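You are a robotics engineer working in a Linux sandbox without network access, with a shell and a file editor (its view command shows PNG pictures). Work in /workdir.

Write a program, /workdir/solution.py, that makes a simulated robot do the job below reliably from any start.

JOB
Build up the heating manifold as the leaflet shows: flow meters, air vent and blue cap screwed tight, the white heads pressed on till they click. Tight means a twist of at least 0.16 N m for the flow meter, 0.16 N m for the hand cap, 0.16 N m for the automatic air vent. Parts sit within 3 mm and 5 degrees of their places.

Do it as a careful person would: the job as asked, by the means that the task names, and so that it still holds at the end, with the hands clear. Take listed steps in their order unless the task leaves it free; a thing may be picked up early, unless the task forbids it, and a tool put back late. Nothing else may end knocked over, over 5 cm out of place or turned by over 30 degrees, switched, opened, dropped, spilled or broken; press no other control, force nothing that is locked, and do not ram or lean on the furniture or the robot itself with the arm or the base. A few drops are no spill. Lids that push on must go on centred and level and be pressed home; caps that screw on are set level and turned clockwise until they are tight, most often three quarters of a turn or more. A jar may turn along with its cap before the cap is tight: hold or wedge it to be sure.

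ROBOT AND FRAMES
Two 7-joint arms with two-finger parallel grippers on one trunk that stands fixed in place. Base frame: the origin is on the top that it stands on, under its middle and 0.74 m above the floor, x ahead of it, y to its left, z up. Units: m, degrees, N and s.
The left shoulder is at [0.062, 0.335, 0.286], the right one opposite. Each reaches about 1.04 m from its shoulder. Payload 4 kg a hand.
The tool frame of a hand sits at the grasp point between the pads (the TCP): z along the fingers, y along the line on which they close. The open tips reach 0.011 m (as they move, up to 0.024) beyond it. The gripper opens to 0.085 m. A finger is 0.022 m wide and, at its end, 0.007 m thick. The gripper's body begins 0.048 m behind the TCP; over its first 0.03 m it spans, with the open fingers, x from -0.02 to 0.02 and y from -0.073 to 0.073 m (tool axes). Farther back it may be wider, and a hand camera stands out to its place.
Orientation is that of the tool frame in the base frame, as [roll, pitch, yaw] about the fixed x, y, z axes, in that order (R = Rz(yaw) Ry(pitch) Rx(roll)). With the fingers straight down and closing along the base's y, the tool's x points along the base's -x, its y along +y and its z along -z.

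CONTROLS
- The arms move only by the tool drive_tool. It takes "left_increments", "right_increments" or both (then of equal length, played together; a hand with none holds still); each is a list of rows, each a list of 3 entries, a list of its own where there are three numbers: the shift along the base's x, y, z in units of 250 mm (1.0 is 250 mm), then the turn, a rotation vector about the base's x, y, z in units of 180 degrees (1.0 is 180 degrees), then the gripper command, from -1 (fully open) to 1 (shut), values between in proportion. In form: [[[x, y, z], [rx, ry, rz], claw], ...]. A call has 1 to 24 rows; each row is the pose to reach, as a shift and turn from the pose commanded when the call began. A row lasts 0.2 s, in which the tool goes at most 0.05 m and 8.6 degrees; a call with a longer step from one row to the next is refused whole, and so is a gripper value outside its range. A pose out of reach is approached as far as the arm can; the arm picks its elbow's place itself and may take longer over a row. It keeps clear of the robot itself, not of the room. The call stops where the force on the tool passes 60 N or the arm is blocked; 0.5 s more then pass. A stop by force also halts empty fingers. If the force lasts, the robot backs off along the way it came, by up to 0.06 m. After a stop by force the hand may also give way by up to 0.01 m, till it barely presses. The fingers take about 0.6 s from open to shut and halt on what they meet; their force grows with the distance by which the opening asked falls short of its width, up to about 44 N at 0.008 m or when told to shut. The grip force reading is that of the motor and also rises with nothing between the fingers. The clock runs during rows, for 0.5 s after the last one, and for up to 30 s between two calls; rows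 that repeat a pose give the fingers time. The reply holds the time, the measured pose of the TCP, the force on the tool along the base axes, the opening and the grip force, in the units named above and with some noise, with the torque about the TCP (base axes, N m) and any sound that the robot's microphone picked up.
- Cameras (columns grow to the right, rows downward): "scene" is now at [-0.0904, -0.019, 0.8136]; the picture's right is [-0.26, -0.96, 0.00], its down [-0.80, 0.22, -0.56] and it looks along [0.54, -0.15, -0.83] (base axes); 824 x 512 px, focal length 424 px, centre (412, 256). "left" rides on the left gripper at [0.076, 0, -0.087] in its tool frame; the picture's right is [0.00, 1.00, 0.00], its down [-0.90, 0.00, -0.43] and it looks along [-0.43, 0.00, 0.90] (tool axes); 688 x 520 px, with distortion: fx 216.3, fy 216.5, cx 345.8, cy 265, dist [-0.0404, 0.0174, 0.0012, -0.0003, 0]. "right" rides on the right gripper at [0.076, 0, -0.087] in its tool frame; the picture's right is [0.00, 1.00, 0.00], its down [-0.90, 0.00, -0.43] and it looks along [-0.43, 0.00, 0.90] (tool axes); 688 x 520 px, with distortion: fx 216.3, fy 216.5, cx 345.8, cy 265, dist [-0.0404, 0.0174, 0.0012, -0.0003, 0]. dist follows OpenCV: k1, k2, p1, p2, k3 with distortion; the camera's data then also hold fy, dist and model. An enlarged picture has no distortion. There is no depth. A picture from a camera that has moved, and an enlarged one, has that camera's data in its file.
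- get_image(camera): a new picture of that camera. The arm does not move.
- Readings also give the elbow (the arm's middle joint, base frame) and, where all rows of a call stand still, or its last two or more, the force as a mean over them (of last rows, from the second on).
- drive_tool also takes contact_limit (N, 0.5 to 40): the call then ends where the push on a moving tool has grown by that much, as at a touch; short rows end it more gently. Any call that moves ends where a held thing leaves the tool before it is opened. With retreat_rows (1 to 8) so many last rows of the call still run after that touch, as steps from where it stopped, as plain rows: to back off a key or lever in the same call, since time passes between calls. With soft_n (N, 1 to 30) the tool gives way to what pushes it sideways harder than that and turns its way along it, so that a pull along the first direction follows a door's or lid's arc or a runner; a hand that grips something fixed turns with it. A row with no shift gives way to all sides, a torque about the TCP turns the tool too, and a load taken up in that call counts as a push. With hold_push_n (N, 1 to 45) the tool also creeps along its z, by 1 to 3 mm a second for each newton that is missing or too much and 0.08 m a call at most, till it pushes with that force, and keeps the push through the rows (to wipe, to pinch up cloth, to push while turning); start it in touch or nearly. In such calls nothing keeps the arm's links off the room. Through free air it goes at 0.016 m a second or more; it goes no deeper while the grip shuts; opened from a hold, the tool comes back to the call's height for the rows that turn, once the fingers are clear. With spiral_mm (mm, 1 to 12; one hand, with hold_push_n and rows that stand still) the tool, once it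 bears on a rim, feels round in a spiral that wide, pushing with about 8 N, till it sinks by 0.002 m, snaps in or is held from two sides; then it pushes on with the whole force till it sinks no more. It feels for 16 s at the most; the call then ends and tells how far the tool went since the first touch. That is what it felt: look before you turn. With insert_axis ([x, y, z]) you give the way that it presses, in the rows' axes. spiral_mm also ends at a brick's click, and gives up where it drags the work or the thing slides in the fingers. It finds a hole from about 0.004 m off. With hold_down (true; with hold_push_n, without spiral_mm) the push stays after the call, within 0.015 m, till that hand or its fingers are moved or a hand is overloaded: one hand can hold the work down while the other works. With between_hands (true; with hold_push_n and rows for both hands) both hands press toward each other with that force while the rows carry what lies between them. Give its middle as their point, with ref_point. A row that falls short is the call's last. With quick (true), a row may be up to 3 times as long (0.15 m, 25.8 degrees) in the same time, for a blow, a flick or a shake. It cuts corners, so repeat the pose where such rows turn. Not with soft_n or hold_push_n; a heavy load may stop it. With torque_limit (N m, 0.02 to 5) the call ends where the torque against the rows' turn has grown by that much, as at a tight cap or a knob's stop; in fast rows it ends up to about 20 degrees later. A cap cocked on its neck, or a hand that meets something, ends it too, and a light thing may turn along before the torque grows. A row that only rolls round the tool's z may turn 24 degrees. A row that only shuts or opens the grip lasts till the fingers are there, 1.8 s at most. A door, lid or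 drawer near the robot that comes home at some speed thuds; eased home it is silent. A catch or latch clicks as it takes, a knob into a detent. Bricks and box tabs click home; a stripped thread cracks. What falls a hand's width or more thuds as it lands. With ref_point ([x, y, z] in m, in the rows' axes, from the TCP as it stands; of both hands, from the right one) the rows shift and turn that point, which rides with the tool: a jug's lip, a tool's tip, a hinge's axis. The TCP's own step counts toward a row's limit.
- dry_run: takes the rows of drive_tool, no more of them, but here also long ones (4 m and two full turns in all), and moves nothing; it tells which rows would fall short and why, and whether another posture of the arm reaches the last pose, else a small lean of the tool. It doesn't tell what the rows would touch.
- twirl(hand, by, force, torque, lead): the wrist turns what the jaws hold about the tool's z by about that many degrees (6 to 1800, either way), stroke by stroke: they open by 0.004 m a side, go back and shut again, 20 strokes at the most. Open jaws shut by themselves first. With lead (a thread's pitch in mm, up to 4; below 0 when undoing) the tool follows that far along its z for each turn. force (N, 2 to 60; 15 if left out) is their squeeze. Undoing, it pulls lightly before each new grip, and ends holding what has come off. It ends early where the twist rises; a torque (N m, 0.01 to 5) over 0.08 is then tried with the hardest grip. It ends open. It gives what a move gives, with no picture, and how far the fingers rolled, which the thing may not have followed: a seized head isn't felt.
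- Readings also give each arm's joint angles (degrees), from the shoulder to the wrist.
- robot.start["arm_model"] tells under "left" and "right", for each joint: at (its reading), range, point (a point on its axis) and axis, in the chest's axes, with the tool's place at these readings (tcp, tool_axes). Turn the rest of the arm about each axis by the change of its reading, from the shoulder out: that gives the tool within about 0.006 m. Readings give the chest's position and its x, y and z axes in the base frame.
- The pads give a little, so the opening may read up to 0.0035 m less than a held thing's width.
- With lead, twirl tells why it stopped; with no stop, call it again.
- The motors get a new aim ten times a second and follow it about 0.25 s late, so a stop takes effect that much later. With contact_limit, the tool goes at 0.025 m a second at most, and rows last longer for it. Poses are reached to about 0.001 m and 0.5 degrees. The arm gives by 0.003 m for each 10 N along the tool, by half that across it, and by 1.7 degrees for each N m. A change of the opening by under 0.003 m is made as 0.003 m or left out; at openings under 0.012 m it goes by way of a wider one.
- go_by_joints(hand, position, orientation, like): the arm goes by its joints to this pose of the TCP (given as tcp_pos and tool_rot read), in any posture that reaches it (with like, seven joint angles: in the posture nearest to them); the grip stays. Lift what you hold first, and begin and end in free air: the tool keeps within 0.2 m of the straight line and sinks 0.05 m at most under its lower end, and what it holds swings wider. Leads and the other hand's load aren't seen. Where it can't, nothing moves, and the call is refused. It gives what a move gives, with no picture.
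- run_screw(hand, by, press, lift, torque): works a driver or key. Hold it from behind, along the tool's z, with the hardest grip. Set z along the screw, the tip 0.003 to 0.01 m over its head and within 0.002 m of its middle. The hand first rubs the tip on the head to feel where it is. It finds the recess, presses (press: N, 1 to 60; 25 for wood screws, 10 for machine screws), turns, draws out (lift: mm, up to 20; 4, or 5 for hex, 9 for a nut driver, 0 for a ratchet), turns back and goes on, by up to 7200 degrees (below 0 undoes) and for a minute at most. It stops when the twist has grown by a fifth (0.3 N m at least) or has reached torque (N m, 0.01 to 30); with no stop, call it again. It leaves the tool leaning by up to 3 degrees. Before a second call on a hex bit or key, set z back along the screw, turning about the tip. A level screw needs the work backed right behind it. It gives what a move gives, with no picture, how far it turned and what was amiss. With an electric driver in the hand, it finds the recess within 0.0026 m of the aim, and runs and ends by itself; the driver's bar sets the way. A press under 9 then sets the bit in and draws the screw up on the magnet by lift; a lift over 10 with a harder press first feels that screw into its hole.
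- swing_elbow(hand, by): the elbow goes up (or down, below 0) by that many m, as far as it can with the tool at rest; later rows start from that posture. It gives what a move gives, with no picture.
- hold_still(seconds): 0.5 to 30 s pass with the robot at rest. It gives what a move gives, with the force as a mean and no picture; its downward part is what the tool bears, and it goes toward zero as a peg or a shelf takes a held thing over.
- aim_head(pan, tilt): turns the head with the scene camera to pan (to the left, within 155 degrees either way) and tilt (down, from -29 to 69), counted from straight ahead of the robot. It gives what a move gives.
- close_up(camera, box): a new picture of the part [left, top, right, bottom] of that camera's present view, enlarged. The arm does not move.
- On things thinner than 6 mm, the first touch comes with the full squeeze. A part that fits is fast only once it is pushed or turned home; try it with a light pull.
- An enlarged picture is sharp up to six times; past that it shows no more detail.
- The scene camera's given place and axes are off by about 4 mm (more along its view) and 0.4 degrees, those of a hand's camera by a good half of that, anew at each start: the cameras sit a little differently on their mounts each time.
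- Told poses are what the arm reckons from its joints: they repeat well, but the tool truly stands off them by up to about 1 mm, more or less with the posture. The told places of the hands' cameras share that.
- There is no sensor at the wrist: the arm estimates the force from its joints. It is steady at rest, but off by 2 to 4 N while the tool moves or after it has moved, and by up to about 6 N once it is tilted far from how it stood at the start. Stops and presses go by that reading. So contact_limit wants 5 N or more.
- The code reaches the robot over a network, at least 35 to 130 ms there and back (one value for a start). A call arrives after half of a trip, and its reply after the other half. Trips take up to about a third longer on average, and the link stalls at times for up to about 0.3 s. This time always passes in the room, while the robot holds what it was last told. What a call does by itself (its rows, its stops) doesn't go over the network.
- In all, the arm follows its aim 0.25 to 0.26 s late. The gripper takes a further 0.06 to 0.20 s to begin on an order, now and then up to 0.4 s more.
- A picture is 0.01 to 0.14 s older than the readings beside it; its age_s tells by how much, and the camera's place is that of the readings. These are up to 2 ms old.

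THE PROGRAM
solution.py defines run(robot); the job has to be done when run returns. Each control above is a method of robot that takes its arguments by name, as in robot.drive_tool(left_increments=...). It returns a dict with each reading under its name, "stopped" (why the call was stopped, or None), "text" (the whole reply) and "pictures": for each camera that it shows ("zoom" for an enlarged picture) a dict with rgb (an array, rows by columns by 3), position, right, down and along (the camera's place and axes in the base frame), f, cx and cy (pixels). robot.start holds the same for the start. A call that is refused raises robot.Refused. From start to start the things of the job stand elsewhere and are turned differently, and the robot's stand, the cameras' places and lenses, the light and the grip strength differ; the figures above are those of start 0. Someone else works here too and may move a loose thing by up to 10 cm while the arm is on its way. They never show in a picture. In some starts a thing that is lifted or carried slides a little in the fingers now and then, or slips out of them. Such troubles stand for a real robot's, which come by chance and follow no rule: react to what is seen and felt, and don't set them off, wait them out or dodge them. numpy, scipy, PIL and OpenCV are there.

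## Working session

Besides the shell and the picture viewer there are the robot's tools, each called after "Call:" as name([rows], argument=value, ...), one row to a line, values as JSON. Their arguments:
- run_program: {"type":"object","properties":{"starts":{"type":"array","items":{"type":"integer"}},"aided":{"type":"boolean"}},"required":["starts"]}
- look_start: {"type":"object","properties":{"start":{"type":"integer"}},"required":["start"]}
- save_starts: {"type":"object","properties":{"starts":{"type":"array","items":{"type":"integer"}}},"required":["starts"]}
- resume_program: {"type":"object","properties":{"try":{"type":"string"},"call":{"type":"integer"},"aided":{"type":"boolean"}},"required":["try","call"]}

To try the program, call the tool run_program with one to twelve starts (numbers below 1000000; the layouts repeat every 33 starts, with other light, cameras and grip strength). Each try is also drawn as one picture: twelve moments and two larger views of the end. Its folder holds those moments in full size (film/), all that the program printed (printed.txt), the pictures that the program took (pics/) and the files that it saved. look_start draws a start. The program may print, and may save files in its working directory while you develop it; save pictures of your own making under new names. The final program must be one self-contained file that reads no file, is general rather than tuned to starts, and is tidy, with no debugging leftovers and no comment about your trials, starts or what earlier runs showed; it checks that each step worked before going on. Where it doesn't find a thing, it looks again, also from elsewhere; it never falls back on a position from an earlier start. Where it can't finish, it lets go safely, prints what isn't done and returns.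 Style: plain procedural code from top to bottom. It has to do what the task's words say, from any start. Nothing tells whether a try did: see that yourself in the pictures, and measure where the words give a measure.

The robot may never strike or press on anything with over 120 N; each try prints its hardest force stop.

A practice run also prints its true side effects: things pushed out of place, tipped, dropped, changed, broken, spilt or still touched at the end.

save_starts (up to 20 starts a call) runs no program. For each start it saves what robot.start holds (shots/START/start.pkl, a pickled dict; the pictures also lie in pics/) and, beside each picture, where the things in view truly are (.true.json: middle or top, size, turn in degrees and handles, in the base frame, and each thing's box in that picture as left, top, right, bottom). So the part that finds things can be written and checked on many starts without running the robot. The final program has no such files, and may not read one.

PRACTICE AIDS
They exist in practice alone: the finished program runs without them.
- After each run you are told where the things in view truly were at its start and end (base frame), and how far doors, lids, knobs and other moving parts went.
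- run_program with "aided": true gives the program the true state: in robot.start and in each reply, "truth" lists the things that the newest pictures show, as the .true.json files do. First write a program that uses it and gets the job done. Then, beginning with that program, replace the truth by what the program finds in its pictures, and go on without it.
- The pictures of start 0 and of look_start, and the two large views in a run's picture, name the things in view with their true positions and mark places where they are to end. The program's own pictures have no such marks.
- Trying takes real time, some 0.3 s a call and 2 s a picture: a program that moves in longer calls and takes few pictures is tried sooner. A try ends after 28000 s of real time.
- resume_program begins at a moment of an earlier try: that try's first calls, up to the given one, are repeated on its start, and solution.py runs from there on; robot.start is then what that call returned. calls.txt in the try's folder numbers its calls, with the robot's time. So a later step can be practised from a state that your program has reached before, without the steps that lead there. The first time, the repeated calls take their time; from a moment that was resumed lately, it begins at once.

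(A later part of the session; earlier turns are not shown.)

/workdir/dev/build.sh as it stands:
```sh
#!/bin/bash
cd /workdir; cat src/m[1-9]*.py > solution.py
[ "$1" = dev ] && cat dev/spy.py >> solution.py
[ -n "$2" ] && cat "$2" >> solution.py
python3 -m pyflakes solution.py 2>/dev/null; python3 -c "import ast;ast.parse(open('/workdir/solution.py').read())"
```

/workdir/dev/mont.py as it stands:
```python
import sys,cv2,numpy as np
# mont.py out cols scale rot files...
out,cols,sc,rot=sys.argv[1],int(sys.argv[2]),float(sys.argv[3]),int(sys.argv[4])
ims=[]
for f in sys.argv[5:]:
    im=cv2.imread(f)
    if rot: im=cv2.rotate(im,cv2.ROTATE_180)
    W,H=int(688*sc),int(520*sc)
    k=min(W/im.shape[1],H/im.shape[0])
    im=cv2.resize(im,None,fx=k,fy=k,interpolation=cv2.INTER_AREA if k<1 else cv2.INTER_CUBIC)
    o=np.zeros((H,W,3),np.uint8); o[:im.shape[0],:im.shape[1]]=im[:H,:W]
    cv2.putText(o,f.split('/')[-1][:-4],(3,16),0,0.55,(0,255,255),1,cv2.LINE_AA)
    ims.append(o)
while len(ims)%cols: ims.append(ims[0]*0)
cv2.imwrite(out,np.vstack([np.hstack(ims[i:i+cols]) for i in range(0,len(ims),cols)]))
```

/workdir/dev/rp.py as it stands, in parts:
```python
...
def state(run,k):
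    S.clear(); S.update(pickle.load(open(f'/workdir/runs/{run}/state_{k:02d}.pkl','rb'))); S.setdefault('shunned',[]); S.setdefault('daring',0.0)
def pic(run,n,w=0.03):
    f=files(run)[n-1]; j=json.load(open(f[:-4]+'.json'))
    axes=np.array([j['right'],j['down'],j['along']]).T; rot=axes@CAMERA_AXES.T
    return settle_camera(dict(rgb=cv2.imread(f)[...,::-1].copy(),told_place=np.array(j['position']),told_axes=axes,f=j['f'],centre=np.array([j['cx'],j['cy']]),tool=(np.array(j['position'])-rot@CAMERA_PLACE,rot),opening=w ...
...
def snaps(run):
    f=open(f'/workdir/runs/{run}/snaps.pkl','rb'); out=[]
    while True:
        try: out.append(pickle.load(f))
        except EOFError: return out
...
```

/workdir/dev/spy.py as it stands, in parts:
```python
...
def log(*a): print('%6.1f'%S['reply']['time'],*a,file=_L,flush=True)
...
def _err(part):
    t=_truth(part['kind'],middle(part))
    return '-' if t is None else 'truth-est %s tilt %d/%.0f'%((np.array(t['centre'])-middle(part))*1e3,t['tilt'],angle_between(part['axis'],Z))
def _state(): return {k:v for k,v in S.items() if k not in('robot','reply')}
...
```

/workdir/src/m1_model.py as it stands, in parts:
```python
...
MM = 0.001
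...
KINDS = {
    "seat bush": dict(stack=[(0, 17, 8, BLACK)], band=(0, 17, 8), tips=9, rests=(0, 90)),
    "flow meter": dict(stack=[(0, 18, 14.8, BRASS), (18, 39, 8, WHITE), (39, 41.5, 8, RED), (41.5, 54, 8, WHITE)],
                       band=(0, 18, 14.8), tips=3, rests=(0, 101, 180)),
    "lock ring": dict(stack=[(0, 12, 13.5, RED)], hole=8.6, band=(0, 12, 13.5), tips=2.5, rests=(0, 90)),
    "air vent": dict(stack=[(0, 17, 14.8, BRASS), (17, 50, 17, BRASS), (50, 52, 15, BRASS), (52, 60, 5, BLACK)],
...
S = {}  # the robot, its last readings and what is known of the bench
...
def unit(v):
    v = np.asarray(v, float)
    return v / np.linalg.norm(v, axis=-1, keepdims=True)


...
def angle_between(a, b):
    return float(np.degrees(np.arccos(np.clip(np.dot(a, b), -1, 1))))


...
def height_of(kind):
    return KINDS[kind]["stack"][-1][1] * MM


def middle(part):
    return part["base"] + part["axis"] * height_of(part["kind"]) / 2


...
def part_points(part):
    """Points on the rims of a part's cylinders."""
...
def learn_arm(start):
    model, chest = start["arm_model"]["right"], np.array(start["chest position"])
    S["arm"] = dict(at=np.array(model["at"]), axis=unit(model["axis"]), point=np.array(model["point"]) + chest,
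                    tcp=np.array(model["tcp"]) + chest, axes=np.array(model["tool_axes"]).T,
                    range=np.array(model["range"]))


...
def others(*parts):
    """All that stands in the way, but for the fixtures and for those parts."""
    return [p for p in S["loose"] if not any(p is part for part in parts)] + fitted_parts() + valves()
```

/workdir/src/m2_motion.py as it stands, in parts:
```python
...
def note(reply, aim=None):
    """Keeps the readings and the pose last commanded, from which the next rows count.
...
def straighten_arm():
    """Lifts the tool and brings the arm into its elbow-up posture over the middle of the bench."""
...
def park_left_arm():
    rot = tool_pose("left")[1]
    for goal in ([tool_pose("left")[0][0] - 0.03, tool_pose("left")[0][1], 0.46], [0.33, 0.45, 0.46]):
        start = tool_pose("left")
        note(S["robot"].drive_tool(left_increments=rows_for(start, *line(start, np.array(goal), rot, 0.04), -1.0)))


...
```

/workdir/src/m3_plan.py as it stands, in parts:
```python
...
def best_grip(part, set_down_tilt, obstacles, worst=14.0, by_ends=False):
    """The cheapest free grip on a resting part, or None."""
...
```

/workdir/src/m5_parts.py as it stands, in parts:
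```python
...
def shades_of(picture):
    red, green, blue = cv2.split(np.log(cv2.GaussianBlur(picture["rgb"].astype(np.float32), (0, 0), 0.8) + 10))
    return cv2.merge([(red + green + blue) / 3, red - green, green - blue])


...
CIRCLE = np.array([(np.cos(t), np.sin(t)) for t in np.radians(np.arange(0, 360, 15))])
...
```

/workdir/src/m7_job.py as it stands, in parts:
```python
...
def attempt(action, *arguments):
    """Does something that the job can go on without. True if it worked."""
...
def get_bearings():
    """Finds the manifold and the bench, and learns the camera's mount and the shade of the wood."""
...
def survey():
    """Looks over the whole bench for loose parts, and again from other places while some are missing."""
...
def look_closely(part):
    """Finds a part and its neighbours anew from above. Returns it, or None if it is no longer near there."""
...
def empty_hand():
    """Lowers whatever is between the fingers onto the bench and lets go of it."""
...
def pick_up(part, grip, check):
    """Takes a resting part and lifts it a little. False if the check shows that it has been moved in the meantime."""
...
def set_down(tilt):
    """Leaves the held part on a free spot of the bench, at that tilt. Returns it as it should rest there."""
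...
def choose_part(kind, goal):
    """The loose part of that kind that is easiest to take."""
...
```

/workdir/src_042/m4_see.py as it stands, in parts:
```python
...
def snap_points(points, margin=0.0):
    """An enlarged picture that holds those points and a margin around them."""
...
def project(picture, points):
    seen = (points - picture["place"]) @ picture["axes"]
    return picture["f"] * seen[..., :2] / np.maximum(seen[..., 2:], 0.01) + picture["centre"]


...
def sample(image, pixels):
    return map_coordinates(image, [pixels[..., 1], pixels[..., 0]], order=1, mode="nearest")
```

```bash
cd /workdir && cat src/m4_see.py src/m6_find.py; cat dev/rp.py dev/pic.sh dev/spy.py dev/res.py; cat /tmp/xdrop.py
```

```text
# ---------------------------------------------------------------- pictures

CAMERA_PLACE = np.array([0.0755, 0, -0.0864])  # in the tool frame, as told
CAMERA_AXES = np.array([[0, 1, 0], [-0.9026, 0, -0.4305], [-0.4305, 0, 0.9026]]).T


def camera_over(target, height, heading, aside=0.0):
    """The upright tool pose that has the camera at that height over the target, or beyond it by aside."""
    rot = downward(heading)
    return np.asarray(target) + height * Z + rot @ (aside * X - CAMERA_PLACE), rot


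def snap(box):
    """An enlarged picture of that box of the hand camera's view."""
    picture = S["robot"].close_up(camera="right", box=[int(v) for v in box])["pictures"]["zoom"]
    axes = np.array([picture["right"], picture["down"], picture["along"]]).T
    return settle_camera(dict(rgb=picture["rgb"], told_place=np.array(picture["position"]), told_axes=axes, f=picture["f"],
                              centre=np.array([picture["cx"], picture["cy"]]), tool=tool_pose(), opening=opening()))


def snap_points(points, margin=0.0):
    """An enlarged picture that holds those points and a margin around them."""
    place, rot = tool_pose()
    lens = S["lens"]
    seen = ((np.atleast_2d(points) - place) @ rot - CAMERA_PLACE) @ CAMERA_AXES
    depth = np.maximum(seen[:, 2:], 0.03)
    pixels = lens["f"] * seen[:, :2] / depth + [lens["cx"], lens["cy"]]
    pad = lens["f"] * margin / depth + 4
    low, high = (pixels - pad).min(0), (pixels + pad).max(0)
    width = np.clip(max(high[0] - low[0], (high[1] - low[1]) / 0.75), 116, 688) // 4 * 4
    size = np.array([width, width * 0.75])
    corner = np.clip((low + high - size) / 2, 0, np.array([688, 520]) - size).astype(int)
    return snap([*corner, *(corner + size)])


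def settle_camera(picture):
    """Adds the camera's true place and axes. The mount holds its shift in mm and its turn in degrees."""
    axes, shift, swing = picture["told_axes"], S["mount"][:3], S["mount"][3:]
    picture["place"] = picture["told_place"] + axes @ shift * MM
    picture["axes"] = axes @ Rotation.from_rotvec(swing, degrees=True).as_matrix()
    return picture


def project(picture, points):
    seen = (points - picture["place"]) @ picture["axes"]
    return picture["f"] * seen[..., :2] / np.maximum(seen[..., 2:], 0.01) + picture["centre"]


def unproject(picture, pixels, height):
    """The points at that height which lie behind those pixels."""
    rays = np.concatenate([(pixels - picture["centre"]) / picture["f"], np.ones(np.shape(pixels)[:-1] + (1,))], -1)
    rays = rays @ picture["axes"].T
    return picture["place"] + rays * (height - picture["place"][2]) / np.minimum(rays[..., 2:], -1e-3)


def sample(image, pixels):
    return map_coordinates(image, [pixels[..., 1], pixels[..., 0]], order=1, mode="nearest")


# ---------------------------------------------------------------- the manifold, the camera's mount and the bench

BORES = [(bar, number) for bar in BAR_Y for number in (1, 2, 3)]
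BORE_RADIUS, BORE_EDGE_DEPTH = 0.00865, 0.002


def bore_edge(picture, centre):
    """Pixels on the edge of the dark bore that is expected near that point, or None."""
    red = cv2.GaussianBlur(picture["rgb"][..., 0].astype(np.float32), (0, 0), 1.0)
    t = np.radians(np.arange(0, 360, 10))[:, None]
    outward = np.cos(t) * X + np.sin(t) * Y
    shifts = np.array([(x, y, 0) for x in range(-9, 10) for y in range(-9, 10)]) * MM
    inner, outer = (sample(red, project(picture, centre + shifts[:, None] + r * outward)) for r in (0.0068, 0.0105))
    centre = centre + shifts[np.argmax(np.mean(np.log(outer + 10) - np.log(inner + 10), 1))]
    radii = np.arange(6.5, 10.6, 0.05) * MM
    pixels = project(picture, centre + radii[:, None] * outward[:, None])
    if pixels.min() < 1 or (pixels > np.array(red.shape[::-1]) - 2).any():
        return None
    profile = sample(red, pixels)
    if np.median(profile[:, -1]) < 1.8 * np.median(profile[:, 0]):
        return None
    return pixels[np.arange(len(t)), np.gradient(profile, axis=1).argmax(1)]


def fit_mount(pictures):
    """Fits the camera's mount and the manifold's pose to the bores in the pictures. Returns the misfit."""
    origin, yaw = S["manifold"]
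    edges = [(picture, bore, bore_edge(picture, port(*bore) - BORE_EDGE_DEPTH * Z)) for picture in pictures for bore in BORES]
    edges = [edge for edge in edges if edge[2] is not None]
    if len(edges) < 15:
        return np.inf

    def misfit(x):
        S["mount"], S["manifold"] = x[:6], (origin + [x[6] * MM, x[7] * MM, 0], yaw + x[8])
        for picture in pictures:
            settle_camera(picture)
        errors = []
        for picture, bore, pixels in edges:
            centre = port(*bore) - BORE_EDGE_DEPTH * Z
            errors.append((np.linalg.norm(unproject(picture, pixels, centre[2]) - centre, axis=1) - BORE_RADIUS) / MM - x[9])
        return np.concatenate(errors + [x[3:6] * 0.8] * 4)  # the mount is turned by a fraction of a degree at most

    fit = least_squares(misfit, np.r_[S["mount"], 0, 0, 0, 0], loss="soft_l1", f_scale=0.15)
    return np.median(np.abs(misfit(fit.x))) * MM


def port_parts(bar, number):
    """A port and what has been fitted on it, from the bottom up."""
    own = make_part("small port" if (bar, number) == ("blue", 4) else "port", port(bar, number))
    return [own] + [part for part in fitted_parts() if np.linalg.norm((part["base"] - own["base"])[:2]) < 0.01]


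def handle(bar):
    return make_part(bar + " handle", to_base("manifold", [-0.099, BAR_Y[bar], PORT_TOP[bar] - 0.008]), to_base("manifold", Y) - S["manifold"][0])


def manifold_groups():
    return [[handle(bar)] for bar in BAR_Y] + [port_parts(bar, number) for bar in BAR_Y for number in (1, 2, 3, 4)]


def free_of_hand(picture):
    """Marks the pixels that neither the fingers nor the part in them hide."""
    canvas = np.uint8(hand_mask(picture))
    if S["held"]:
        part = in_base(S["held"], *picture["tool"])
        fill_hull(canvas, picture, middle(part) + 1.3 * (part_points(part) - middle(part)), 1)
    return canvas == 0


def fit_manifold(picture, steps, finest):
    """Shifts and turns the manifold till its handles and ports fit the picture. Returns their median agreement."""
    shown, (origin, yaw) = free_of_hand(picture), S["manifold"]
    views = [cut_out(picture, shown, middle(group[-1]), 0.04) for group in manifold_groups()]

    def rate(change):
        S["manifold"] = (origin + [change[0], change[1], 0], yaw + change[2])
        return sum(score([view], *group) for view, group in zip(views, manifold_groups()) if view)

    rate(climb(rate, np.zeros(3), steps, finest)[0])
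    shares = [np.mean(agreement([view], group)) for view, group in zip(views, manifold_groups())
              if view and shown_share(view, group[-1]) > 0.5]
    return np.median(shares) if len(shares) > 2 else 0.0


def find_manifold(picture):
    """Tries each pair of a red and a blue patch as the valve handles. True if the manifold was found."""
    shown = free_of_hand(picture)
    read_colours(picture, shown)
    known, best = S["manifold"], (0.35, None)
    for red in blobs(picture, (RED,), shown, PORT_TOP["red"] - 0.005, 200):
        for blue in blobs(picture, (BLUE,), shown, PORT_TOP["blue"] - 0.005, 200):
            x, y, _ = red - blue
            if abs(np.hypot(x, y) - (BAR_Y["red"] - BAR_Y["blue"])) < 0.012:
                yaw = np.degrees(np.arctan2(-x, y))
                S["manifold"] = ((red + blue) / 2 * [1, 1, 0] + turn(Z, yaw) @ X * 0.099, yaw)
                best = max(best, (fit_manifold(picture, [0.003, 0.003, 1.5], 0.2), S["manifold"]), key=lambda b: b[0])
    S["manifold"] = best[1] or known
    return best[1] is not None


def centre_on_port(picture, bar, number, maybe=None):
    """Shifts the manifold till that port, with what is on it, fits a picture from straight above. True if it does.

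    maybe is a kind of part that may be on it as well, seated or only just set on.
    """
    origin, yaw = S["manifold"]
    view = cut_out(picture, free_of_hand(picture), port(bar, number), 0.034)

    def shifted(change, heights):
        S["manifold"] = (origin + [change[0], change[1], 0], yaw)
        return port_parts(bar, number) + [make_part(maybe, port(bar, number) + height * MM * Z) for height in heights]

    fits = [(*climb(lambda change: score([view], *shifted(change, heights)), np.zeros(2), [0.0016, 0.0016], 0.06), heights)
            for heights in [[]] + ([[SEAT[maybe]], [-2]] if maybe else [])]
    change, _, heights = max(fits, key=lambda fit: fit[1])
    colours, sharp = agreement([view], shifted(change, heights))
    return sharp > (0.2 if colours > 0.8 else 0.35)


# Straight edges in the bench's frame, in mm.
BENCH_EDGES = [
    ((-643, 0, 0), (-643, 450, 0)), ((0, 0, 0), (0, 450, 0)),  # front and back
    ((-643, 0, 0), (0, 0, 0)), ((-536, 361, 75), (-118, 361, 75)),  # right side, foot of the leaflet
    ((-97.5, 119, 18), (-97.5, 169, 18)), ((-47.5, 119, 18), (-47.5, 169, 18)),  # the block
    ((-97.5, 119, 18), (-47.5, 119, 18)), ((-97.5, 169, 18), (-47.5, 169, 18)),
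]


def edge_support(picture, edges, origins, yaw):
    """For each origin of the bench, how many points of those edges lie on sharp edges of the picture."""
    total = np.zeros(len(origins))
    for ends in edges:
        points = np.linspace(*ends, 12 + int(np.linalg.norm(np.subtract(*ends)) / 15)) * MM
        pixels = project(picture, origins[:, None] + points @ turn(Z, yaw).T)
        tangent = np.gradient(pixels @ [1, 1j], axis=1)
        total -= np.sum((sample(picture["edges"], pixels) * np.exp(-2j * np.angle(tangent))).real, 1)
    return total


def fit_bench(pictures):
    """Shifts and turns the bench till its edges fit the pictures. Returns their support."""
    origin, yaw = S["bench"]
    for picture in pictures:
        read_edges(picture)
    change, support = climb(lambda c: sum(edge_support(p, BENCH_EDGES, origin + [[c[0], c[1], 0]], yaw + c[2])[0] for p in pictures),
                            np.zeros(3), [0.003, 0.003, 0.4], 0.1)
    S["bench"] = (origin + [change[0], change[1], 0], yaw + change[2])
    return support


def read_edges(picture):
    edges = sharp_edges(shades_of(picture), 1.0) * ~hand_mask(picture)
    picture["edges"] = np.pad(gaussian_filter(edges, 0.8)[1:-1, 1:-1], 1)


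def find_bench(picture):
    """Looks for the bench's edges around the manifold. True if they were found."""
    read_edges(picture)
    found = []
    for yaw in S["manifold"][1] + np.arange(-20, 20, 0.5):
        x, y = turn(Z, yaw)[:, :2].T
        origins = S["manifold"][0] - 0.26 * y + np.arange(0.18, 0.48, 0.0015)[:, None] * x
        origins = origins[edge_support(picture, BENCH_EDGES[:2], origins, yaw).argmax()] + np.arange(-0.04, 0.15, 0.0015)[:, None] * y
        support = edge_support(picture, BENCH_EDGES, origins, yaw)
        found.append((support.max(), origins[support.argmax()], yaw))
    S["bench"] = max(found, key=lambda f: f[0])[1:]
    return fit_bench([picture]) > 50
# replay helpers: load a run's picture (ordinal n) with the state at step k
import pickle,sys,time,glob,json,os,re
for m in sorted(glob.glob('/workdir/src/m[1-9]*.py')): exec(open(m).read())
np.set_printoptions(precision=2,suppress=True,linewidth=200)
def files(run): return sorted(glob.glob(f'/workdir/runs/{run}/pics/*_zoom.png'),key=lambda f:int(os.path.basename(f).split('_')[0]))
def state(run,k):
    S.clear(); S.update(pickle.load(open(f'/workdir/runs/{run}/state_{k:02d}.pkl','rb'))); S.setdefault('shunned',[]); S.setdefault('daring',0.0)
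def pic(run,n,w=0.03):
    f=files(run)[n-1]; j=json.load(open(f[:-4]+'.json'))
    axes=np.array([j['right'],j['down'],j['along']]).T; rot=axes@CAMERA_AXES.T
    return settle_camera(dict(rgb=cv2.imread(f)[...,::-1].copy(),told_place=np.array(j['position']),told_axes=axes,f=j['f'],centre=np.array([j['cx'],j['cy']]),tool=(np.array(j['position'])-rot@CAMERA_PLACE,rot),opening=w))
PAL=np.array([(90,130,170),(255,255,255),(128,128,128),(0,0,0),(0,200,255),(0,0,255),(255,0,0)],np.float32)
def cmap(p): return np.uint8(np.tensordot(p['chances'],PAL,(0,0)))
def tile(ims,cols):
    H=max(i.shape[0] for i in ims);W=max(i.shape[1] for i in ims)
    ims=[cv2.copyMakeBorder(np.ascontiguousarray(i),0,H-i.shape[0]+2,0,W-i.shape[1]+2,0) for i in ims]
    while len(ims)%cols: ims.append(ims[0]*0)
    return np.vstack([np.hstack(ims[i:i+cols]) for i in range(0,len(ims),cols)])
def snaps(run):
    f=open(f'/workdir/runs/{run}/snaps.pkl','rb'); out=[]
    while True:
        try: out.append(pickle.load(f))
        except EOFError: return out
def at(run,n):
    state(run,0); s=snaps(run)[n-1]; S.update(s['S']); p=pic(run,n,s['opening']); return p
#!/bin/bash
# pic.sh run cols scale n n n ... -> /tmp/m.png (n = ordinal of zoom picture as logged)
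r=$1; c=$2; s=$3; shift 3; f=""
for n in "$@"; do f="$f $(ls -v /workdir/runs/$r/pics/*_zoom.png | sed -n ${n}p)"; done
python3 /workdir/dev/mont.py /tmp/m.png $c $s 0 $f


# ---- development only: logging against the truth
import time as _time, pickle as _pickle, traceback as _tb, sys as _sys
np.set_printoptions(precision=1, suppress=True, linewidth=200)
_NAME={'automatic air vent':'air vent','dial thermometer':'thermometer'}
_L=open('log.txt','w'); _SN=open('snaps.pkl','wb')
def log(*a): print('%6.1f'%S['reply']['time'],*a,file=_L,flush=True)
def _truth(kind,P):
    c=[t for t in S.get('truth',[]) if _NAME.get(t['name'],t['name'])==kind]
    t=min(c,key=lambda t:np.linalg.norm(np.array(t['centre'])-P)) if c else None
    return t if t and np.linalg.norm(np.array(t['centre'])-P)<0.05 else None
def _err(part):
    t=_truth(part['kind'],middle(part))
    return '-' if t is None else 'truth-est %s tilt %d/%.0f'%((np.array(t['centre'])-middle(part))*1e3,t['tilt'],angle_between(part['axis'],Z))
def _state(): return {k:v for k,v in S.items() if k not in('robot','reply')}
class _Robot:
    def __init__(s,r): s.r=r; s.start=r.start; s.Refused=r.Refused; s.n=0
    def __getattr__(s,name):
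        def call(**kw):
            try: rep=getattr(s.r,name)(**kw)
            except s.r.Refused as e: s.n+=1; log('REFUSED',name,e); raise
            s.n+=1
            if name=='close_up':
                S['truth']=rep.get('truth',[]); S['npic']=S.get('npic',0)+1
                _pickle.dump(dict(n=S['npic'],S={k:v for k,v in _state().items() if k!='arm'},tool=tool_pose(),opening=opening(),by=[f.name for f in _tb.extract_stack()[-8:] if f.name!='g']),_SN); _SN.flush()
            else:
                extra=[l for l in rep['text'].split('\n') if not l.startswith(('time','left','right_','chest','head p','right joints','stopped','truth','stops so'))]
                opt={k:v for k,v in kw.items() if 'increments' not in k and k!='hand'}
                st=rep['stopped']
                if st and 'as much as was asked' in st: st='touch'
                if (st and (st!='touch' or 'V' in _FLAGS)) or extra or ('V' in _FLAGS and opt): log('   #%d'%s.n,name[:5],' '.join('%s=%s'%(k[:7],v) for k,v in opt.items()) if name!='go_by_joints' else '',(np.array(rep['right_tcp_pos'])*1e3),'F',rep['right_ft_force'],'w',rep['right_opening'],(st or '')[:90],extra or '')
            return rep
        return call
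_FLAGS='V'
def _wrap(name,after=None,before=None):
    f=globals()[name]
    def g(*a,**k):
        if before: before(*a,**k)
        r=f(*a,**k)
        if after: after(r,*a,**k)
        return r
    globals()[name]=g
def _desc(p): return '%s@%s t%.0f'%(p['kind'].split()[-1],(from_base('bench',middle(p))*1e3).round()[:2],angle_between(p['axis'],Z))
_wrap('look_closely',lambda r,p: log('look',_desc(p),'->',r and (_desc(r)+' m%.2f '%r['match']+_err(r)),'pic',S['npic']))
_wrap('survey',lambda r,*a: log('survey',len(S['loose']),'of',17-len(S['done'])-bool(S['held']),'pic',S['npic'],'; '.join(_desc(p) for p in S['loose'])))
_wrap('pick_up',lambda r,p,g,c: log('picked',r,'w',opening()),lambda p,g,c: log('grip then',g['set_down_tilt'],'w %.0f cost %.1f margin %.1f gap %.0f lean %.0f'%(g['width']*1e3,g['cost'],g['margin']*1e3,g['gap']*1e3,angle_between(g['rot'][:,2],-Z)),'call',S['robot'].n))
_wrap('manifold_stayed',lambda r: log('over port',r,'in hand',_err(in_base(S['held'],*tool_pose())),'pic',S['npic']))
_wrap('feel_top',lambda r,*a,**k: log('felt',a,np.array(r)*1e3))
_wrap('is_fast',lambda r: log('fast',r,'F',S['reply']['right_ft_force'],'base-port',(held_base()-port(*_STEP[1:]))*1e3))
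_wrap('push_in',lambda r,*a: log('pushed in',a[0],r,'base-port',(held_base()-port(*_STEP[1:]))*1e3))
_wrap('drag',None,lambda p: log('drag',_desc(p)))
_wrap('choose_drag',lambda r,p: log('  plan',r and ('lean %.0f shift %s'%(angle_between(r[1][:,2],-Z),r[2]*1e3))))
_wrap('set_down',lambda r,*a: log('set',_desc(r)))
_wrap('straighten_arm',None,lambda: log('straighten',S['reply']['right_joint angles']))
_wrap('find_manifold_again',lambda r: log('manifold again',S['manifold']))
_wrap('get_bearings',lambda r: log('mount',S['mount'].round(2).tolist(),'manifold',S['manifold'][0]*1e3,round(S['manifold'][1],2),'bench',S['bench'][0]*1e3,round(S['bench'][1],2)))
def _mp(r,bar,n,*a):
    t=_truth('heating manifold',S['manifold'][0]+[0.006,0,0.053])
    log('port',bar,n,'origin',S['manifold'][0]*1e3,t and 'truth-est %s'%((np.array(t['centre'])-to_base('manifold',[0.006,0,0.053]))*1e3))
_wrap('measure_port',_mp)
def _save(*step,**k):
    global _STEP; _STEP=step
    log('==',step,'call',S['robot'].n)
    if not k: _pickle.dump(_state(),open('state_%02d.pkl'%len(S['done']),'wb'))
_wrap('do_step',None,_save)
_wrap('doubtful_steps',lambda r: log('doubtful',r,'pic',S['npic']))
_init=Failed.__init__
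def _finit(self,*a): _init(self,*a); log('FAILED',*a,'call',S['robot'].n,'pic',S.get('npic'))
Failed.__init__=_finit
_run=run
def run(robot):
    S['reply']=robot.start
    _run(_Robot(robot)); log('end',len(S['done']),'cpu %.0f'%_time.process_time())

def resume(robot,run,k):
    S.update(_pickle.load(open('/workdir/runs/%s/state_%02d.pkl'%(run,k),'rb')))
    S.update(robot=_Robot(robot),reply=robot.start,npic=0)
    note(robot.start if 'right_tcp_pos' in robot.start else robot.hold_still(seconds=0.5))
    S.setdefault('shunned',[]); S.setdefault('daring',0.0); S.setdefault('lens',dict(f=216.3,cx=345.8,cy=265))
def go_on(last=17):
    try:
        for step in STEPS[len(S['done']):last]:
            do_step(*step)
            if step in STEPS[-2:]: check_work()
    except Failed as e: print('Stopped',e); empty_hand()
    straighten_arm(); log('end',len(S['done']))
_cc=clear_corners; _pm=parts_missing
def clear_corners():
    global parts_missing,_STEP
    _cc(); parts_missing=lambda:0
    rng=np.random.default_rng(int(S['manifold'][0][0]*1e5))
    for kind in ('seat bush','valve insert','lock ring','hand cap','thermometer','flow meter'):
        try:
            fetch(kind,S['manifold'][0])
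            spots=free_spots(to_base('bench',[-0.3,0.15,0])); spot=spots[0]*[1,1,0]+rng.uniform(0.05,0.11)*Z
            rots=np.array([turn(turn(Z,w)@X,rng.uniform(25,50))@downward(h) for w in range(0,360,30) for h in range(0,360,30)])
            pl=np.tile(spot,(len(rots),1)); c=posture_cost(pl,rots,[0.05*Z])+rng.uniform(0,1,len(rots))
            c[clearance(pl,rots,moving_spheres(),others())<0.015]=np.inf
            travel(spot,rots[c.argmin()]); let_go(0.015); stand(4)
            go_over(spot*[1,1,0],0.3); renew_parts([snap(MEDIUM)])
            log('DROPPED',kind,[_desc(p)+' '+_err(p) for p in S['loose'] if p['kind']==kind])
        except Failed: empty_hand()
    parts_missing=_pm; survey()
```

```bash
cd /workdir && ls runs | tail -8; grep -n -i "cap" runs/049_start25/log.txt | head -30; grep -n -i "cap" runs/049_start27/log.txt | head -30; dev/pic.sh 049_start25 2 0.6 114 24; cp /tmp/m.png /tmp/m1.png; dev/pic.sh 049_start27 2 0.6 116 118 120 121; cp /tmp/m.png /tmp/m2.png
```

```text
045_start16
046_start16
047_start16
048_start16
049_start24
049_start25
049_start26
049_start27
4:  58.2 survey 17 of 17 pic 14 ring@[-351.   26.] t0; ring@[-380.  131.] t0; head@[-145.  163.] t90; ring@[-571.  177.] t0; meter@[-545.   27.] t101; insert@[-449.  159.] t0; insert@[-158.   74.] t0; vent@[-256.   56.] t90; cap@[-212.  110.] t0; meter@[-274.  132.] t101; insert@[-237.   12.] t0; meter@[-508.  112.] t101; thermometer@[-85.  61.] t0; head@[-526.  281.] t90; bush@[-452.   95.] t0; bush@[-372.   89.] t0; bush@[-135.  227.] t0
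20: 156.2 look cap@[-211.  110.] t0 -> cap@[-211.  110.] t0 m0.82 - pic 24
24: 175.1 DROPPED hand cap ['cap@[-209.   67.] t0 -']
47: 307.2 survey 17 of 17 pic 44 ring@[-351.   27.] t0; head@[-145.  163.] t90; ring@[-571.  177.] t0; ring@[-353.  194.] t0; cap@[-209.   68.] t0; meter@[-545.   27.] t101; insert@[-449.  160.] t0; insert@[-327.   78.] t90; insert@[-237.   12.] t0; meter@[-508.  112.] t101; vent@[-257.   53.] t90; meter@[-240.  148.] t0; bush@[-452.   95.] t0; bush@[-394.   82.] t0; head@[-526.  281.] t90; bush@[-373.   92.] t90; thermometer@[-333.  117.] t180
283:1442.2 == ('hand cap', 'blue', 2) call 558
285:1446.8 look cap@[-209.   68.] t0 -> cap@[-209.   68.] t0 m0.90 - pic 114
299:1501.4 FAILED the hand cap does not go on call 585 pic 116
311:1556.7 FAILED the hand cap does not go on call 606 pic 118
323:1608.7 FAILED the hand cap does not go on call 627 pic 120
335:1657.7 FAILED the hand cap does not go on call 647 pic 122
347:1711.3 FAILED the hand cap does not go on call 668 pic 124
359:1760.4 FAILED the hand cap does not go on call 688 pic 126
371:1807.9 FAILED the hand cap does not go on call 708 pic 128
383:1862.0 FAILED the hand cap does not go on call 729 pic 130
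395:1909.6 FAILED the hand cap does not go on call 749 pic 132
407:1961.9 FAILED the hand cap does not go on call 770 pic 134
4:  58.2 survey 17 of 17 pic 14 ring@[-510.   59.] t0; ring@[-396.  109.] t0; ring@[-505.  218.] t0; head@[-63. 196.] t90; head@[-355.   40.] t90; meter@[-591.  212.] t101; insert@[-297.   54.] t0; insert@[-200.  118.] t0; insert@[-319.  140.] t0; meter@[-614.  109.] t101; meter@[-495.  125.] t101; thermometer@[-58. 325.] t0; cap@[-134.  106.] t0; vent@[-129.  175.] t90; bush@[-145.   61.] t0; bush@[-98.  35.] t0; bush@[-528.  286.] t0
20: 155.5 look cap@[-134.  106.] t0 -> cap@[-134.  106.] t0 m0.81 - pic 24
24: 178.2 DROPPED hand cap ['cap@[-444.  130.] t90 -']
47: 298.8 survey 17 of 17 pic 44 ring@[-510.   59.] t0; head@[-64. 196.] t90; ring@[-505.  218.] t0; head@[-355.   39.] t90; insert@[-296.   54.] t0; meter@[-614.  108.] t101; insert@[-200.  117.] t0; insert@[-234.  155.] t90; meter@[-341.  132.] t101; meter@[-590.  211.] t101; bush@[-294.   88.] t0; bush@[-99.  36.] t0; vent@[-129.  174.] t90; cap@[-444.  130.] t90; bush@[-527.  285.] t0; ring@[-443.  157.] t0; thermometer@[-174.   73.] t50
292:1456.3 == ('hand cap', 'blue', 2) call 569
294:1461.1 look cap@[-439.  107.] t90 -> cap@[-439.  107.] t90 m0.88 - pic 116
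299:1489.6 set cap@[-293.  105.] t90
300:1492.0 look cap@[-293.  105.] t90 -> cap@[-295.  106.] t90 m0.88 - pic 118
305:1513.2 set cap@[-263.   60.] t0
306:1518.1 look cap@[-263.   60.] t0 -> cap@[-263.   58.] t0 m0.90 - pic 120
320:1569.7 FAILED the hand cap does not go on call 619 pic 122
332:1623.2 FAILED the hand cap does not go on call 640 pic 124
344:1674.6 FAILED the hand cap does not go on call 662 pic 126
356:1721.3 FAILED the hand cap does not go on call 682 pic 128
368:1774.5 FAILED the hand cap does not go on call 703 pic 130
380:1823.4 FAILED the hand cap does not go on call 723 pic 132
392:1868.8 FAILED the hand cap does not go on call 743 pic 134
404:1920.7 FAILED the hand cap does not go on call 764 pic 136
416:1967.7 FAILED the hand cap does not go on call 784 pic 138
428:2019.6 FAILED the hand cap does not go on call 805 pic 140
```

View /tmp/m1.png

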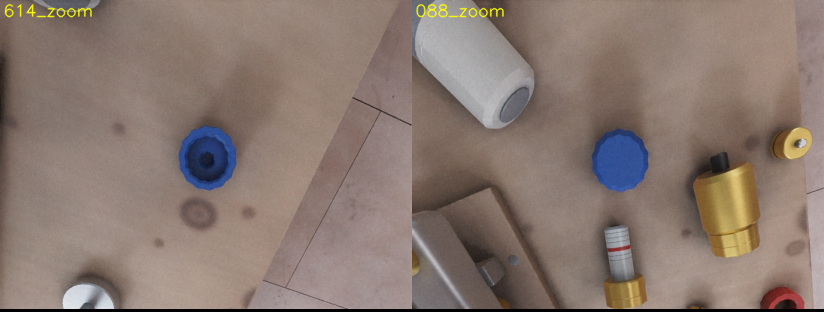

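View /tmp/m2.png

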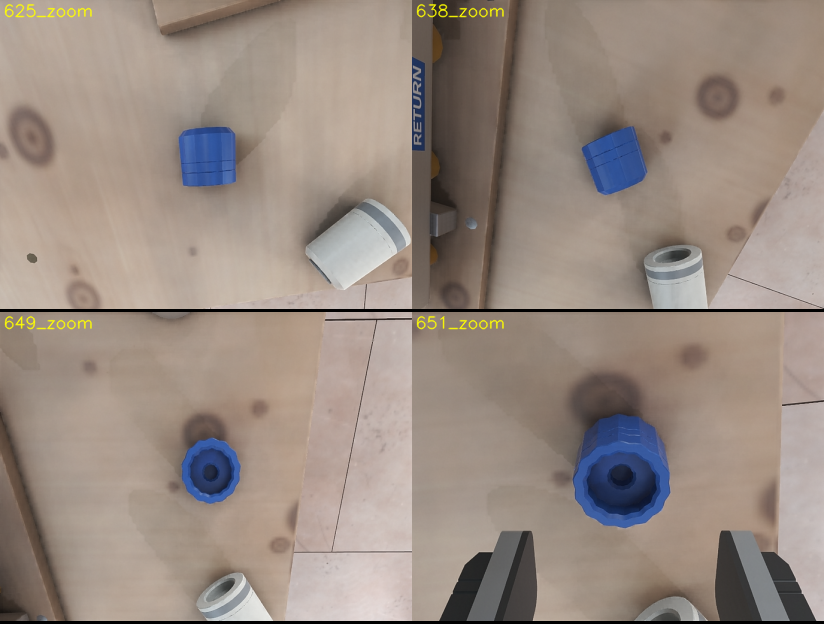

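```bash
cd /workdir && cat > dev/t_cap.py <<'E'
exec(open('/workdir/dev/rp.py').read())
import itertools
def contrast(p,part):
    top=middle(part)+height_of(part['kind'])/2*Z
    R=KINDS[part['kind']]['band'][2]
    sh=shades_of(p)[...,0]
    ring=CIRCLE@[X,Y]
    f=lambda rs: np.median([sample(sh,project(p,top+r*MM*ring)) for r in rs])
    return f([4,6,8,9.5])-f([R-3,R-2.3,R-1.6])
for run in sorted(os.listdir('/workdir/runs')):
    if not os.path.exists(f'/workdir/runs/{run}/snaps.pkl') or int(run[:3])<38 or not os.path.exists(f'/workdir/runs/{run}/state_00.pkl'): continue
    sn=snaps(run); out=[]
    for i,s in enumerate(sn[:-1]):
        nxt=sn[i+1]['S']['loose']
        if s['by'][-4:-1].count('look_closely') or 'look_closely' in s['by'] or 'survey' in s['by']:
            if 'survey' in s['by']:
                j=i
                while j<len(sn)-1 and 'survey' in sn[j]['by']: j+=1
                nxt=sn[j]['S']['loose']
            for part in nxt:
                if part['kind'] in('hand cap','actuator head') and abs(part['axis'][2])>0.9:
                    state(run,0); S.update(s['S']); p=pic(run,i+1,s['opening'])
                    px=project(p,part_points(part))
                    if (px>0).all() and (px<p['rgb'].shape[1::-1]).all():
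                        ang=angle_between(unit(p['place']-middle(part)),Z)
                        out.append('%s%d:%s a%.0f %.2f'%(part['kind'].split()[-1][0],i+1,'s' if 'survey' in s['by'] else 'L',ang,contrast(p,part)))
    print(run,' | '.join(out))
E
python3 dev/t_cap.py 2>&1 | cut -c1-420
```

```text
038_start10 c9:s a21 0.05 | c10:s a24 0.14 | c11:s a24 0.04 | c12:s a21 0.08 | c28:s a21 0.10 | c29:s a24 0.20 | c30:s a24 0.03 | c31:s a21 0.07 | c95:L a1 0.15 | h103:L a1 -0.33 | h109:L a1 -0.35
038_start12 c9:s a26 0.14 | c11:s a24 0.04 | c12:s a12 0.06 | c46:s a32 0.18 | c47:s a25 0.04 | c48:s a12 0.07 | c49:s a32 -0.03 | c62:s a26 0.09 | c64:s a24 0.07 | c65:s a12 0.12 | c79:s a26 0.11 | c81:s a25 0.08 | c82:s a12 0.04 | c96:s a26 0.13 | c98:s a25 0.05 | c99:s a12 0.02 | c100:s a32 -0.02 | c113:s a26 0.13 | c115:s a24 0.06 | c116:s a12 0.07 | c127:s a37 -0.03 | c128:s a26 0.10 | c130:s a24 0.10 | c131:s a
038_start13 c13:s a11 0.02 | c14:s a32 -0.05 | c58:L a25 0.00 | c76:L a18 -0.01 | c88:L a1 0.05 | h94:L a1 -0.33 | h111:L a1 -0.30 | h140:L a1 -0.42
038_start15 c9:s a26 0.14 | c10:s a30 0.17 | c11:s a24 0.09 | c12:s a12 0.09 | c66:L a31 0.13 | c88:L a0 0.13 | h94:L a1 -0.35 | h102:L a1 -0.35 | h118:L a1 -0.30 | h125:s a12 -0.29 | h126:s a22 -0.30 | h129:L a0 -0.29
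038_start2 c11:s a4 0.05 | c12:s a25 0.02 | c74:s a8 0.06 | c75:s a29 0.00 | c97:L a1 0.10 | c99:L a1 0.12 | h105:L a1 -0.33 | h113:L a1 -0.43 | h117:L a1 -0.31
038_start4 c11:s a8 0.11 | c78:L a1 0.11 | c80:L a1 0.11 | h88:L a1 -0.35 | h96:L a1 -0.26
038_start5 c9:s a16 0.07 | h10:s a31 -0.20 | c10:s a11 0.12 | h11:s a16 -0.28 | h12:s a16 -0.32 | h62:L a34 -0.13 | c72:s a14 0.11 | h73:s a31 -0.18 | c73:s a11 0.13 | h74:s a17 -0.28 | c74:s a36 -0.07 | h75:s a16 -0.30 | c91:L a1 0.13 | h95:L a1 -0.31 | h101:L a1 -0.39
038_start6 c9:s a28 0.02 | c10:s a25 0.10 | c11:s a17 0.02 | c75:L a17 0.03 | c85:L a1 0.10 | h91:L a1 -0.33 | h99:L a0 -0.35
042_start12 c9:s a26 0.09 | c11:s a25 0.05 | c12:s a12 0.07 | c26:s a26 0.15 | c28:s a25 0.05 | c29:s a12 0.09 | c61:s a26 0.08 | c63:s a25 0.06 | c64:s a12 0.08 | c90:s a26 0.15 | c91:s a32 0.14 | c92:s a25 0.05 | c93:s a11 0.08 | c94:s a32 -0.02 | c119:s a26 0.11 | c121:s a24 0.06 | c122:s a12 0.10 | c125:L a23 -0.01 | c127:L a22 -0.01 | c129:L a23 -0.01 | c131:L a23 -0.00 | c133:L a23 -0.01 | c135:L a23 -0.01 | c1
042_start16 c11:s a4 0.16 | c12:s a23 0.03 | c16:L a27 -0.02 | c40:L a23 0.02 | c86:L a1 0.13 | h92:L a1 -0.34 | h98:L a1 -0.26
042_start18 c8:s a29 0.04 | c9:s a29 0.17 | c12:s a19 0.10 | c62:L a27 0.17 | c64:L a24 0.11 | c66:L a25 0.10 | c82:L a0 0.11 | h90:L a0 -0.31 | h98:L a1 -0.31
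042_start19 c9:s a13 0.08 | c10:s a14 0.08 | c84:L a1 0.09 | h90:L a2 -0.24 | h99:L a1 -0.35
042_start20 c9:s a9 0.06 | c10:s a8 0.09 | c11:s a36 -0.12 | c82:L a1 0.04 | h88:L a1 -0.31 | h96:L a0 -0.22
042_start21 c9:s a27 0.01 | c11:s a21 0.09 | c12:s a16 0.06 | c40:L a23 0.05 | c69:s a29 0.12 | c70:s a21 0.07 | c71:s a16 0.06 | c79:s a29 0.05 | c80:s a21 0.11 | c81:s a16 0.06 | c88:s a27 -0.01 | c90:s a21 0.04 | c91:s a16 0.07 | c98:s a27 0.02 | c99:s a29 0.10 | c100:s a21 0.08 | c101:s a16 0.02 | c110:s a21 0.09 | c111:s a16 0.05 | c118:s a26 0.02 | c119:s a29 0.10 | c120:s a21 0.10 | c121:s a16 0.07 | c128:s a2
042_start22 c9:s a27 -0.00 | c10:s a11 0.08 | c84:L a6 0.08 | c86:L a1 0.08 | h92:L a1 -0.29 | h98:L a1 -0.28
042_start23 c9:s a23 0.07 | c10:s a15 0.11 | c11:s a25 -0.01 | c62:L a24 0.16 | c82:L a0 0.13 | h88:L a0 -0.34 | h94:L a1 -0.27
049_start24 c9:s a24 0.04 | c10:s a15 0.14 | c11:s a24 -0.02 | c25:L a1 0.10 | c38:s a26 0.12 | c41:s a42 0.15 | c42:s a26 0.06 | c43:s a15 0.05 | c44:s a36 -0.06 | c58:L a21 -0.00 | c80:s a26 0.12 | c81:s a32 0.13 | c84:s a26 0.02 | c85:s a16 0.02 | c87:L a21 0.04 | c89:L a31 -0.05 | c93:L a22 0.00 | c121:L a24 0.09 | c123:L a25 0.11 | c125:L a25 0.09 | c129:L a0 0.09 | h135:L a1 -0.37 | h143:L a1 -0.34
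049_start25 c9:s a31 0.03 | c11:s a27 0.16 | c12:s a6 0.13 | c18:L a20 0.18 | c24:L a1 0.13 | c34:L a25 -0.74 | c41:s a26 -0.67 | c42:s a3 -0.46 | c62:L a26 -0.48 | c100:L a19 -0.47 | c114:L a0 -0.41
049_start26 c9:s a26 0.00 | c10:s a3 0.07 | c24:L a0 0.09 | c26:L a0 0.13 | c40:s a22 0.21 | c41:s a32 0.19 | c44:s a30 0.12 | c45:s a17 0.14 | c90:L a15 0.04 | c124:L a1 0.15 | h130:L a1 -0.33 | h138:L a0 -0.35
049_start27 c10:s a33 0.06 | c11:s a14 0.11 | c12:s a14 0.09 | c24:L a1 0.11 | c120:L a0 -0.41
```

```bash
cd /workdir && cat > /tmp/xflip.py <<'E'
def _lay(part,tilt):
    part=look_closely(part); g=best_grip(part,tilt,others(part))
    pick_up(part,g,False); return set_down(tilt)
def _views(part,name):
    for off,h in ((0,0.19),(0,0.125),(0.12,0.14),(-0.12,0.14),(0.08,0.3)):
        d=unit(part['axis']*[1,1,0]) if abs(part['axis'][2])<0.9 else X
        if attempt(go_over,middle(part)*[1,1,0]+off*d,h):
            snap_points(middle(part),0.03); log('VIEW',name,off,h,'pic',S['npic'],_err(part)); _KEEP.append((name,S['npic'],part))
_KEEP=[]
def _run(robot):
    S.update(robot=robot, held=None, width=0.0, loose=[], done=[], mount=np.zeros(6), manifold=None, whim=0.0, daring=0.0, shunned=[])
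    S["lens"] = {key: robot.start["pictures"]["right"][key] for key in ("f", "cx", "cy")}
    note(robot.start); learn_arm(robot.start); park_left_arm(); straighten_arm(); get_bearings(); survey()
    _pickle.dump(_state(),open('state_00.pkl','wb'))
    for kind,tilts in (('actuator head',[180]),('hand cap',[90]),('lock ring',[90,180]),('seat bush',[90,180])):
        try:
            p=choose_part(kind,S['manifold'][0])
            if len(tilts)>1: _views(p,kind+' start')
            for t in tilts:
                if t==180 and len(tilts)>1:
                    q=look_closely(p)
                    if q['axis']@p['axis']<0: q.update(base=q['base']+q['axis']*height_of(kind),axis=-q['axis'])
                    pick_up(q,best_grip(q,180,others(q)),False); p=set_down(180)
                else: p=_lay(p,t)
            _views(p,kind); look_closely(p)
        except Exception as e: log('EXC',repr(e)); empty_hand()
    _pickle.dump(_KEEP,open('keep.pkl','wb'))
E
dev/build.sh dev /tmp/xflip.py
```

```text
(no output)
```

Call:
run_program(starts=[28,29], aided=true)

```text
start 28: the program ran to its end; ended at 350 s after 152 calls; force stops 0; side effects: none; picture: runs/050_start28/film.png
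truly, at the start (base frame, m): heating manifold middle [0.567, -0.221, 0.053], turned 0.0 degrees; seat bush middle [0.618, -0.364, 0.009], turned -130.0 degrees; lock ring middle [0.342, -0.251, 0.006], turned 71.0 degrees; valve insert middle [0.777, -0.441, 0.011], turned 88.0 degrees; seat bush middle [0.855, -0.26, 0.009], turned -153.0 degrees; lock ring middle [0.296, -0.36, 0.006], turned 5.0 degrees; valve insert middle [0.734, -0.412, 0.011], turned -39.0 degrees; seat bush middle [0.452, -0.387, 0.009], turned -100.0 degrees; lock ring middle [0.381, -0.423, 0.006], turned 10.0 degrees; valve insert middle [0.543, -0.352, 0.011], turned 2.0 degrees; dial thermometer middle [0.856, -0.431, 0.016], turned -83.0 degrees; flow meter middle [0.597, -0.41, 0.013], turned -174.0 degrees; flow meter middle [0.306, -0.475, 0.013], turned 18.0 degrees; flow meter middle [0.529, -0.401, 0.013], turned 4.0 degrees; actuator head middle [0.453, -0.445, 0.019], turned 91.0 degrees; actuator head middle [0.68, -0.351, 0.019], turned -92.0 degrees
truly, at the end (base frame, m): heating manifold middle [0.567, -0.221, 0.053], turned 0.0 degrees; seat bush middle [0.668, -0.414, 0.008], turned -10.0 degrees; lock ring middle [0.342, -0.251, 0.006], turned 71.0 degrees; valve insert middle [0.777, -0.441, 0.011], turned 88.0 degrees; seat bush middle [0.855, -0.26, 0.009], turned -153.0 degrees; lock ring middle [0.296, -0.36, 0.006], turned 5.0 degrees; valve insert middle [0.734, -0.412, 0.011], turned -39.0 degrees; seat bush middle [0.452, -0.387, 0.009], turned -100.0 degrees; lock ring middle [0.398, -0.279, 0.006], turned 125.0 degrees; valve insert middle [0.543, -0.352, 0.011], turned 2.0 degrees; dial thermometer middle [0.856, -0.431, 0.016], turned -83.0 degrees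; flow meter middle [0.597, -0.41, 0.013], turned -174.0 degrees; flow meter middle [0.306, -0.475, 0.013], turned 18.0 degrees; flow meter middle [0.529, -0.404, 0.013], turned -40.0 degrees; actuator head middle [0.442, -0.444, 0.024], turned -80.0 degrees; actuator head middle [0.68, -0.351, 0.019], turned -92.0 degrees

start 29: the program ran to its end; ended at 392 s after 170 calls; force stops 0; side effects: none; picture: runs/050_start29/film.png
truly, at the start (base frame, m): heating manifold middle [0.524, -0.12, 0.053], turned 0.0 degrees; seat bush middle [0.34, -0.064, 0.009], turned -26.0 degrees; lock ring middle [0.328, -0.127, 0.006], turned 89.0 degrees; valve insert middle [0.415, -0.348, 0.011], turned 52.0 degrees; seat bush middle [0.243, -0.135, 0.009], turned -148.0 degrees; lock ring middle [0.283, -0.267, 0.006], turned -66.0 degrees; valve insert middle [0.407, -0.251, 0.011], turned 139.0 degrees; seat bush middle [0.443, -0.293, 0.009], turned 131.0 degrees; lock ring middle [0.282, -0.352, 0.006], turned -81.0 degrees; valve insert middle [0.464, -0.243, 0.011], turned -47.0 degrees; dial thermometer middle [0.578, -0.315, 0.016], turned -11.0 degrees; flow meter middle [0.363, -0.299, 0.013], turned -86.0 degrees; flow meter middle [0.556, -0.251, 0.013], turned -7.0 degrees; flow meter middle [0.715, -0.118, 0.013], turned 81.0 degrees; actuator head middle [0.507, -0.341, 0.019], turned -124.0 degrees; actuator head middle [0.658, -0.249, 0.019], turned 149.0 degrees
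truly, at the end (base frame, m): heating manifold middle [0.524, -0.12, 0.053], turned 0.0 degrees; seat bush middle [0.34, -0.064, 0.009], turned -26.0 degrees; lock ring middle [0.255, -0.059, 0.006], turned -120.0 degrees; valve insert middle [0.415, -0.348, 0.011], turned 52.0 degrees; seat bush middle [0.243, -0.135, 0.009], turned -148.0 degrees; lock ring middle [0.283, -0.267, 0.006], turned -66.0 degrees; valve insert middle [0.407, -0.251, 0.011], turned 139.0 degrees; seat bush middle [0.33, -0.194, 0.009], turned -120.0 degrees; lock ring middle [0.282, -0.352, 0.006], turned -81.0 degrees; valve insert middle [0.464, -0.243, 0.011], turned -47.0 degrees; dial thermometer middle [0.578, -0.315, 0.016], turned -11.0 degrees; flow meter middle [0.363, -0.299, 0.013], turned -86.0 degrees; flow meter middle [0.556, -0.251, 0.013], turned -7.0 degrees; flow meter middle [0.715, -0.118, 0.013], turned 81.0 degrees; actuator head middle [0.496, -0.344, 0.024], turned 80.0 degrees; actuator head middle [0.658, -0.249, 0.019], turned 149.0 degrees
```

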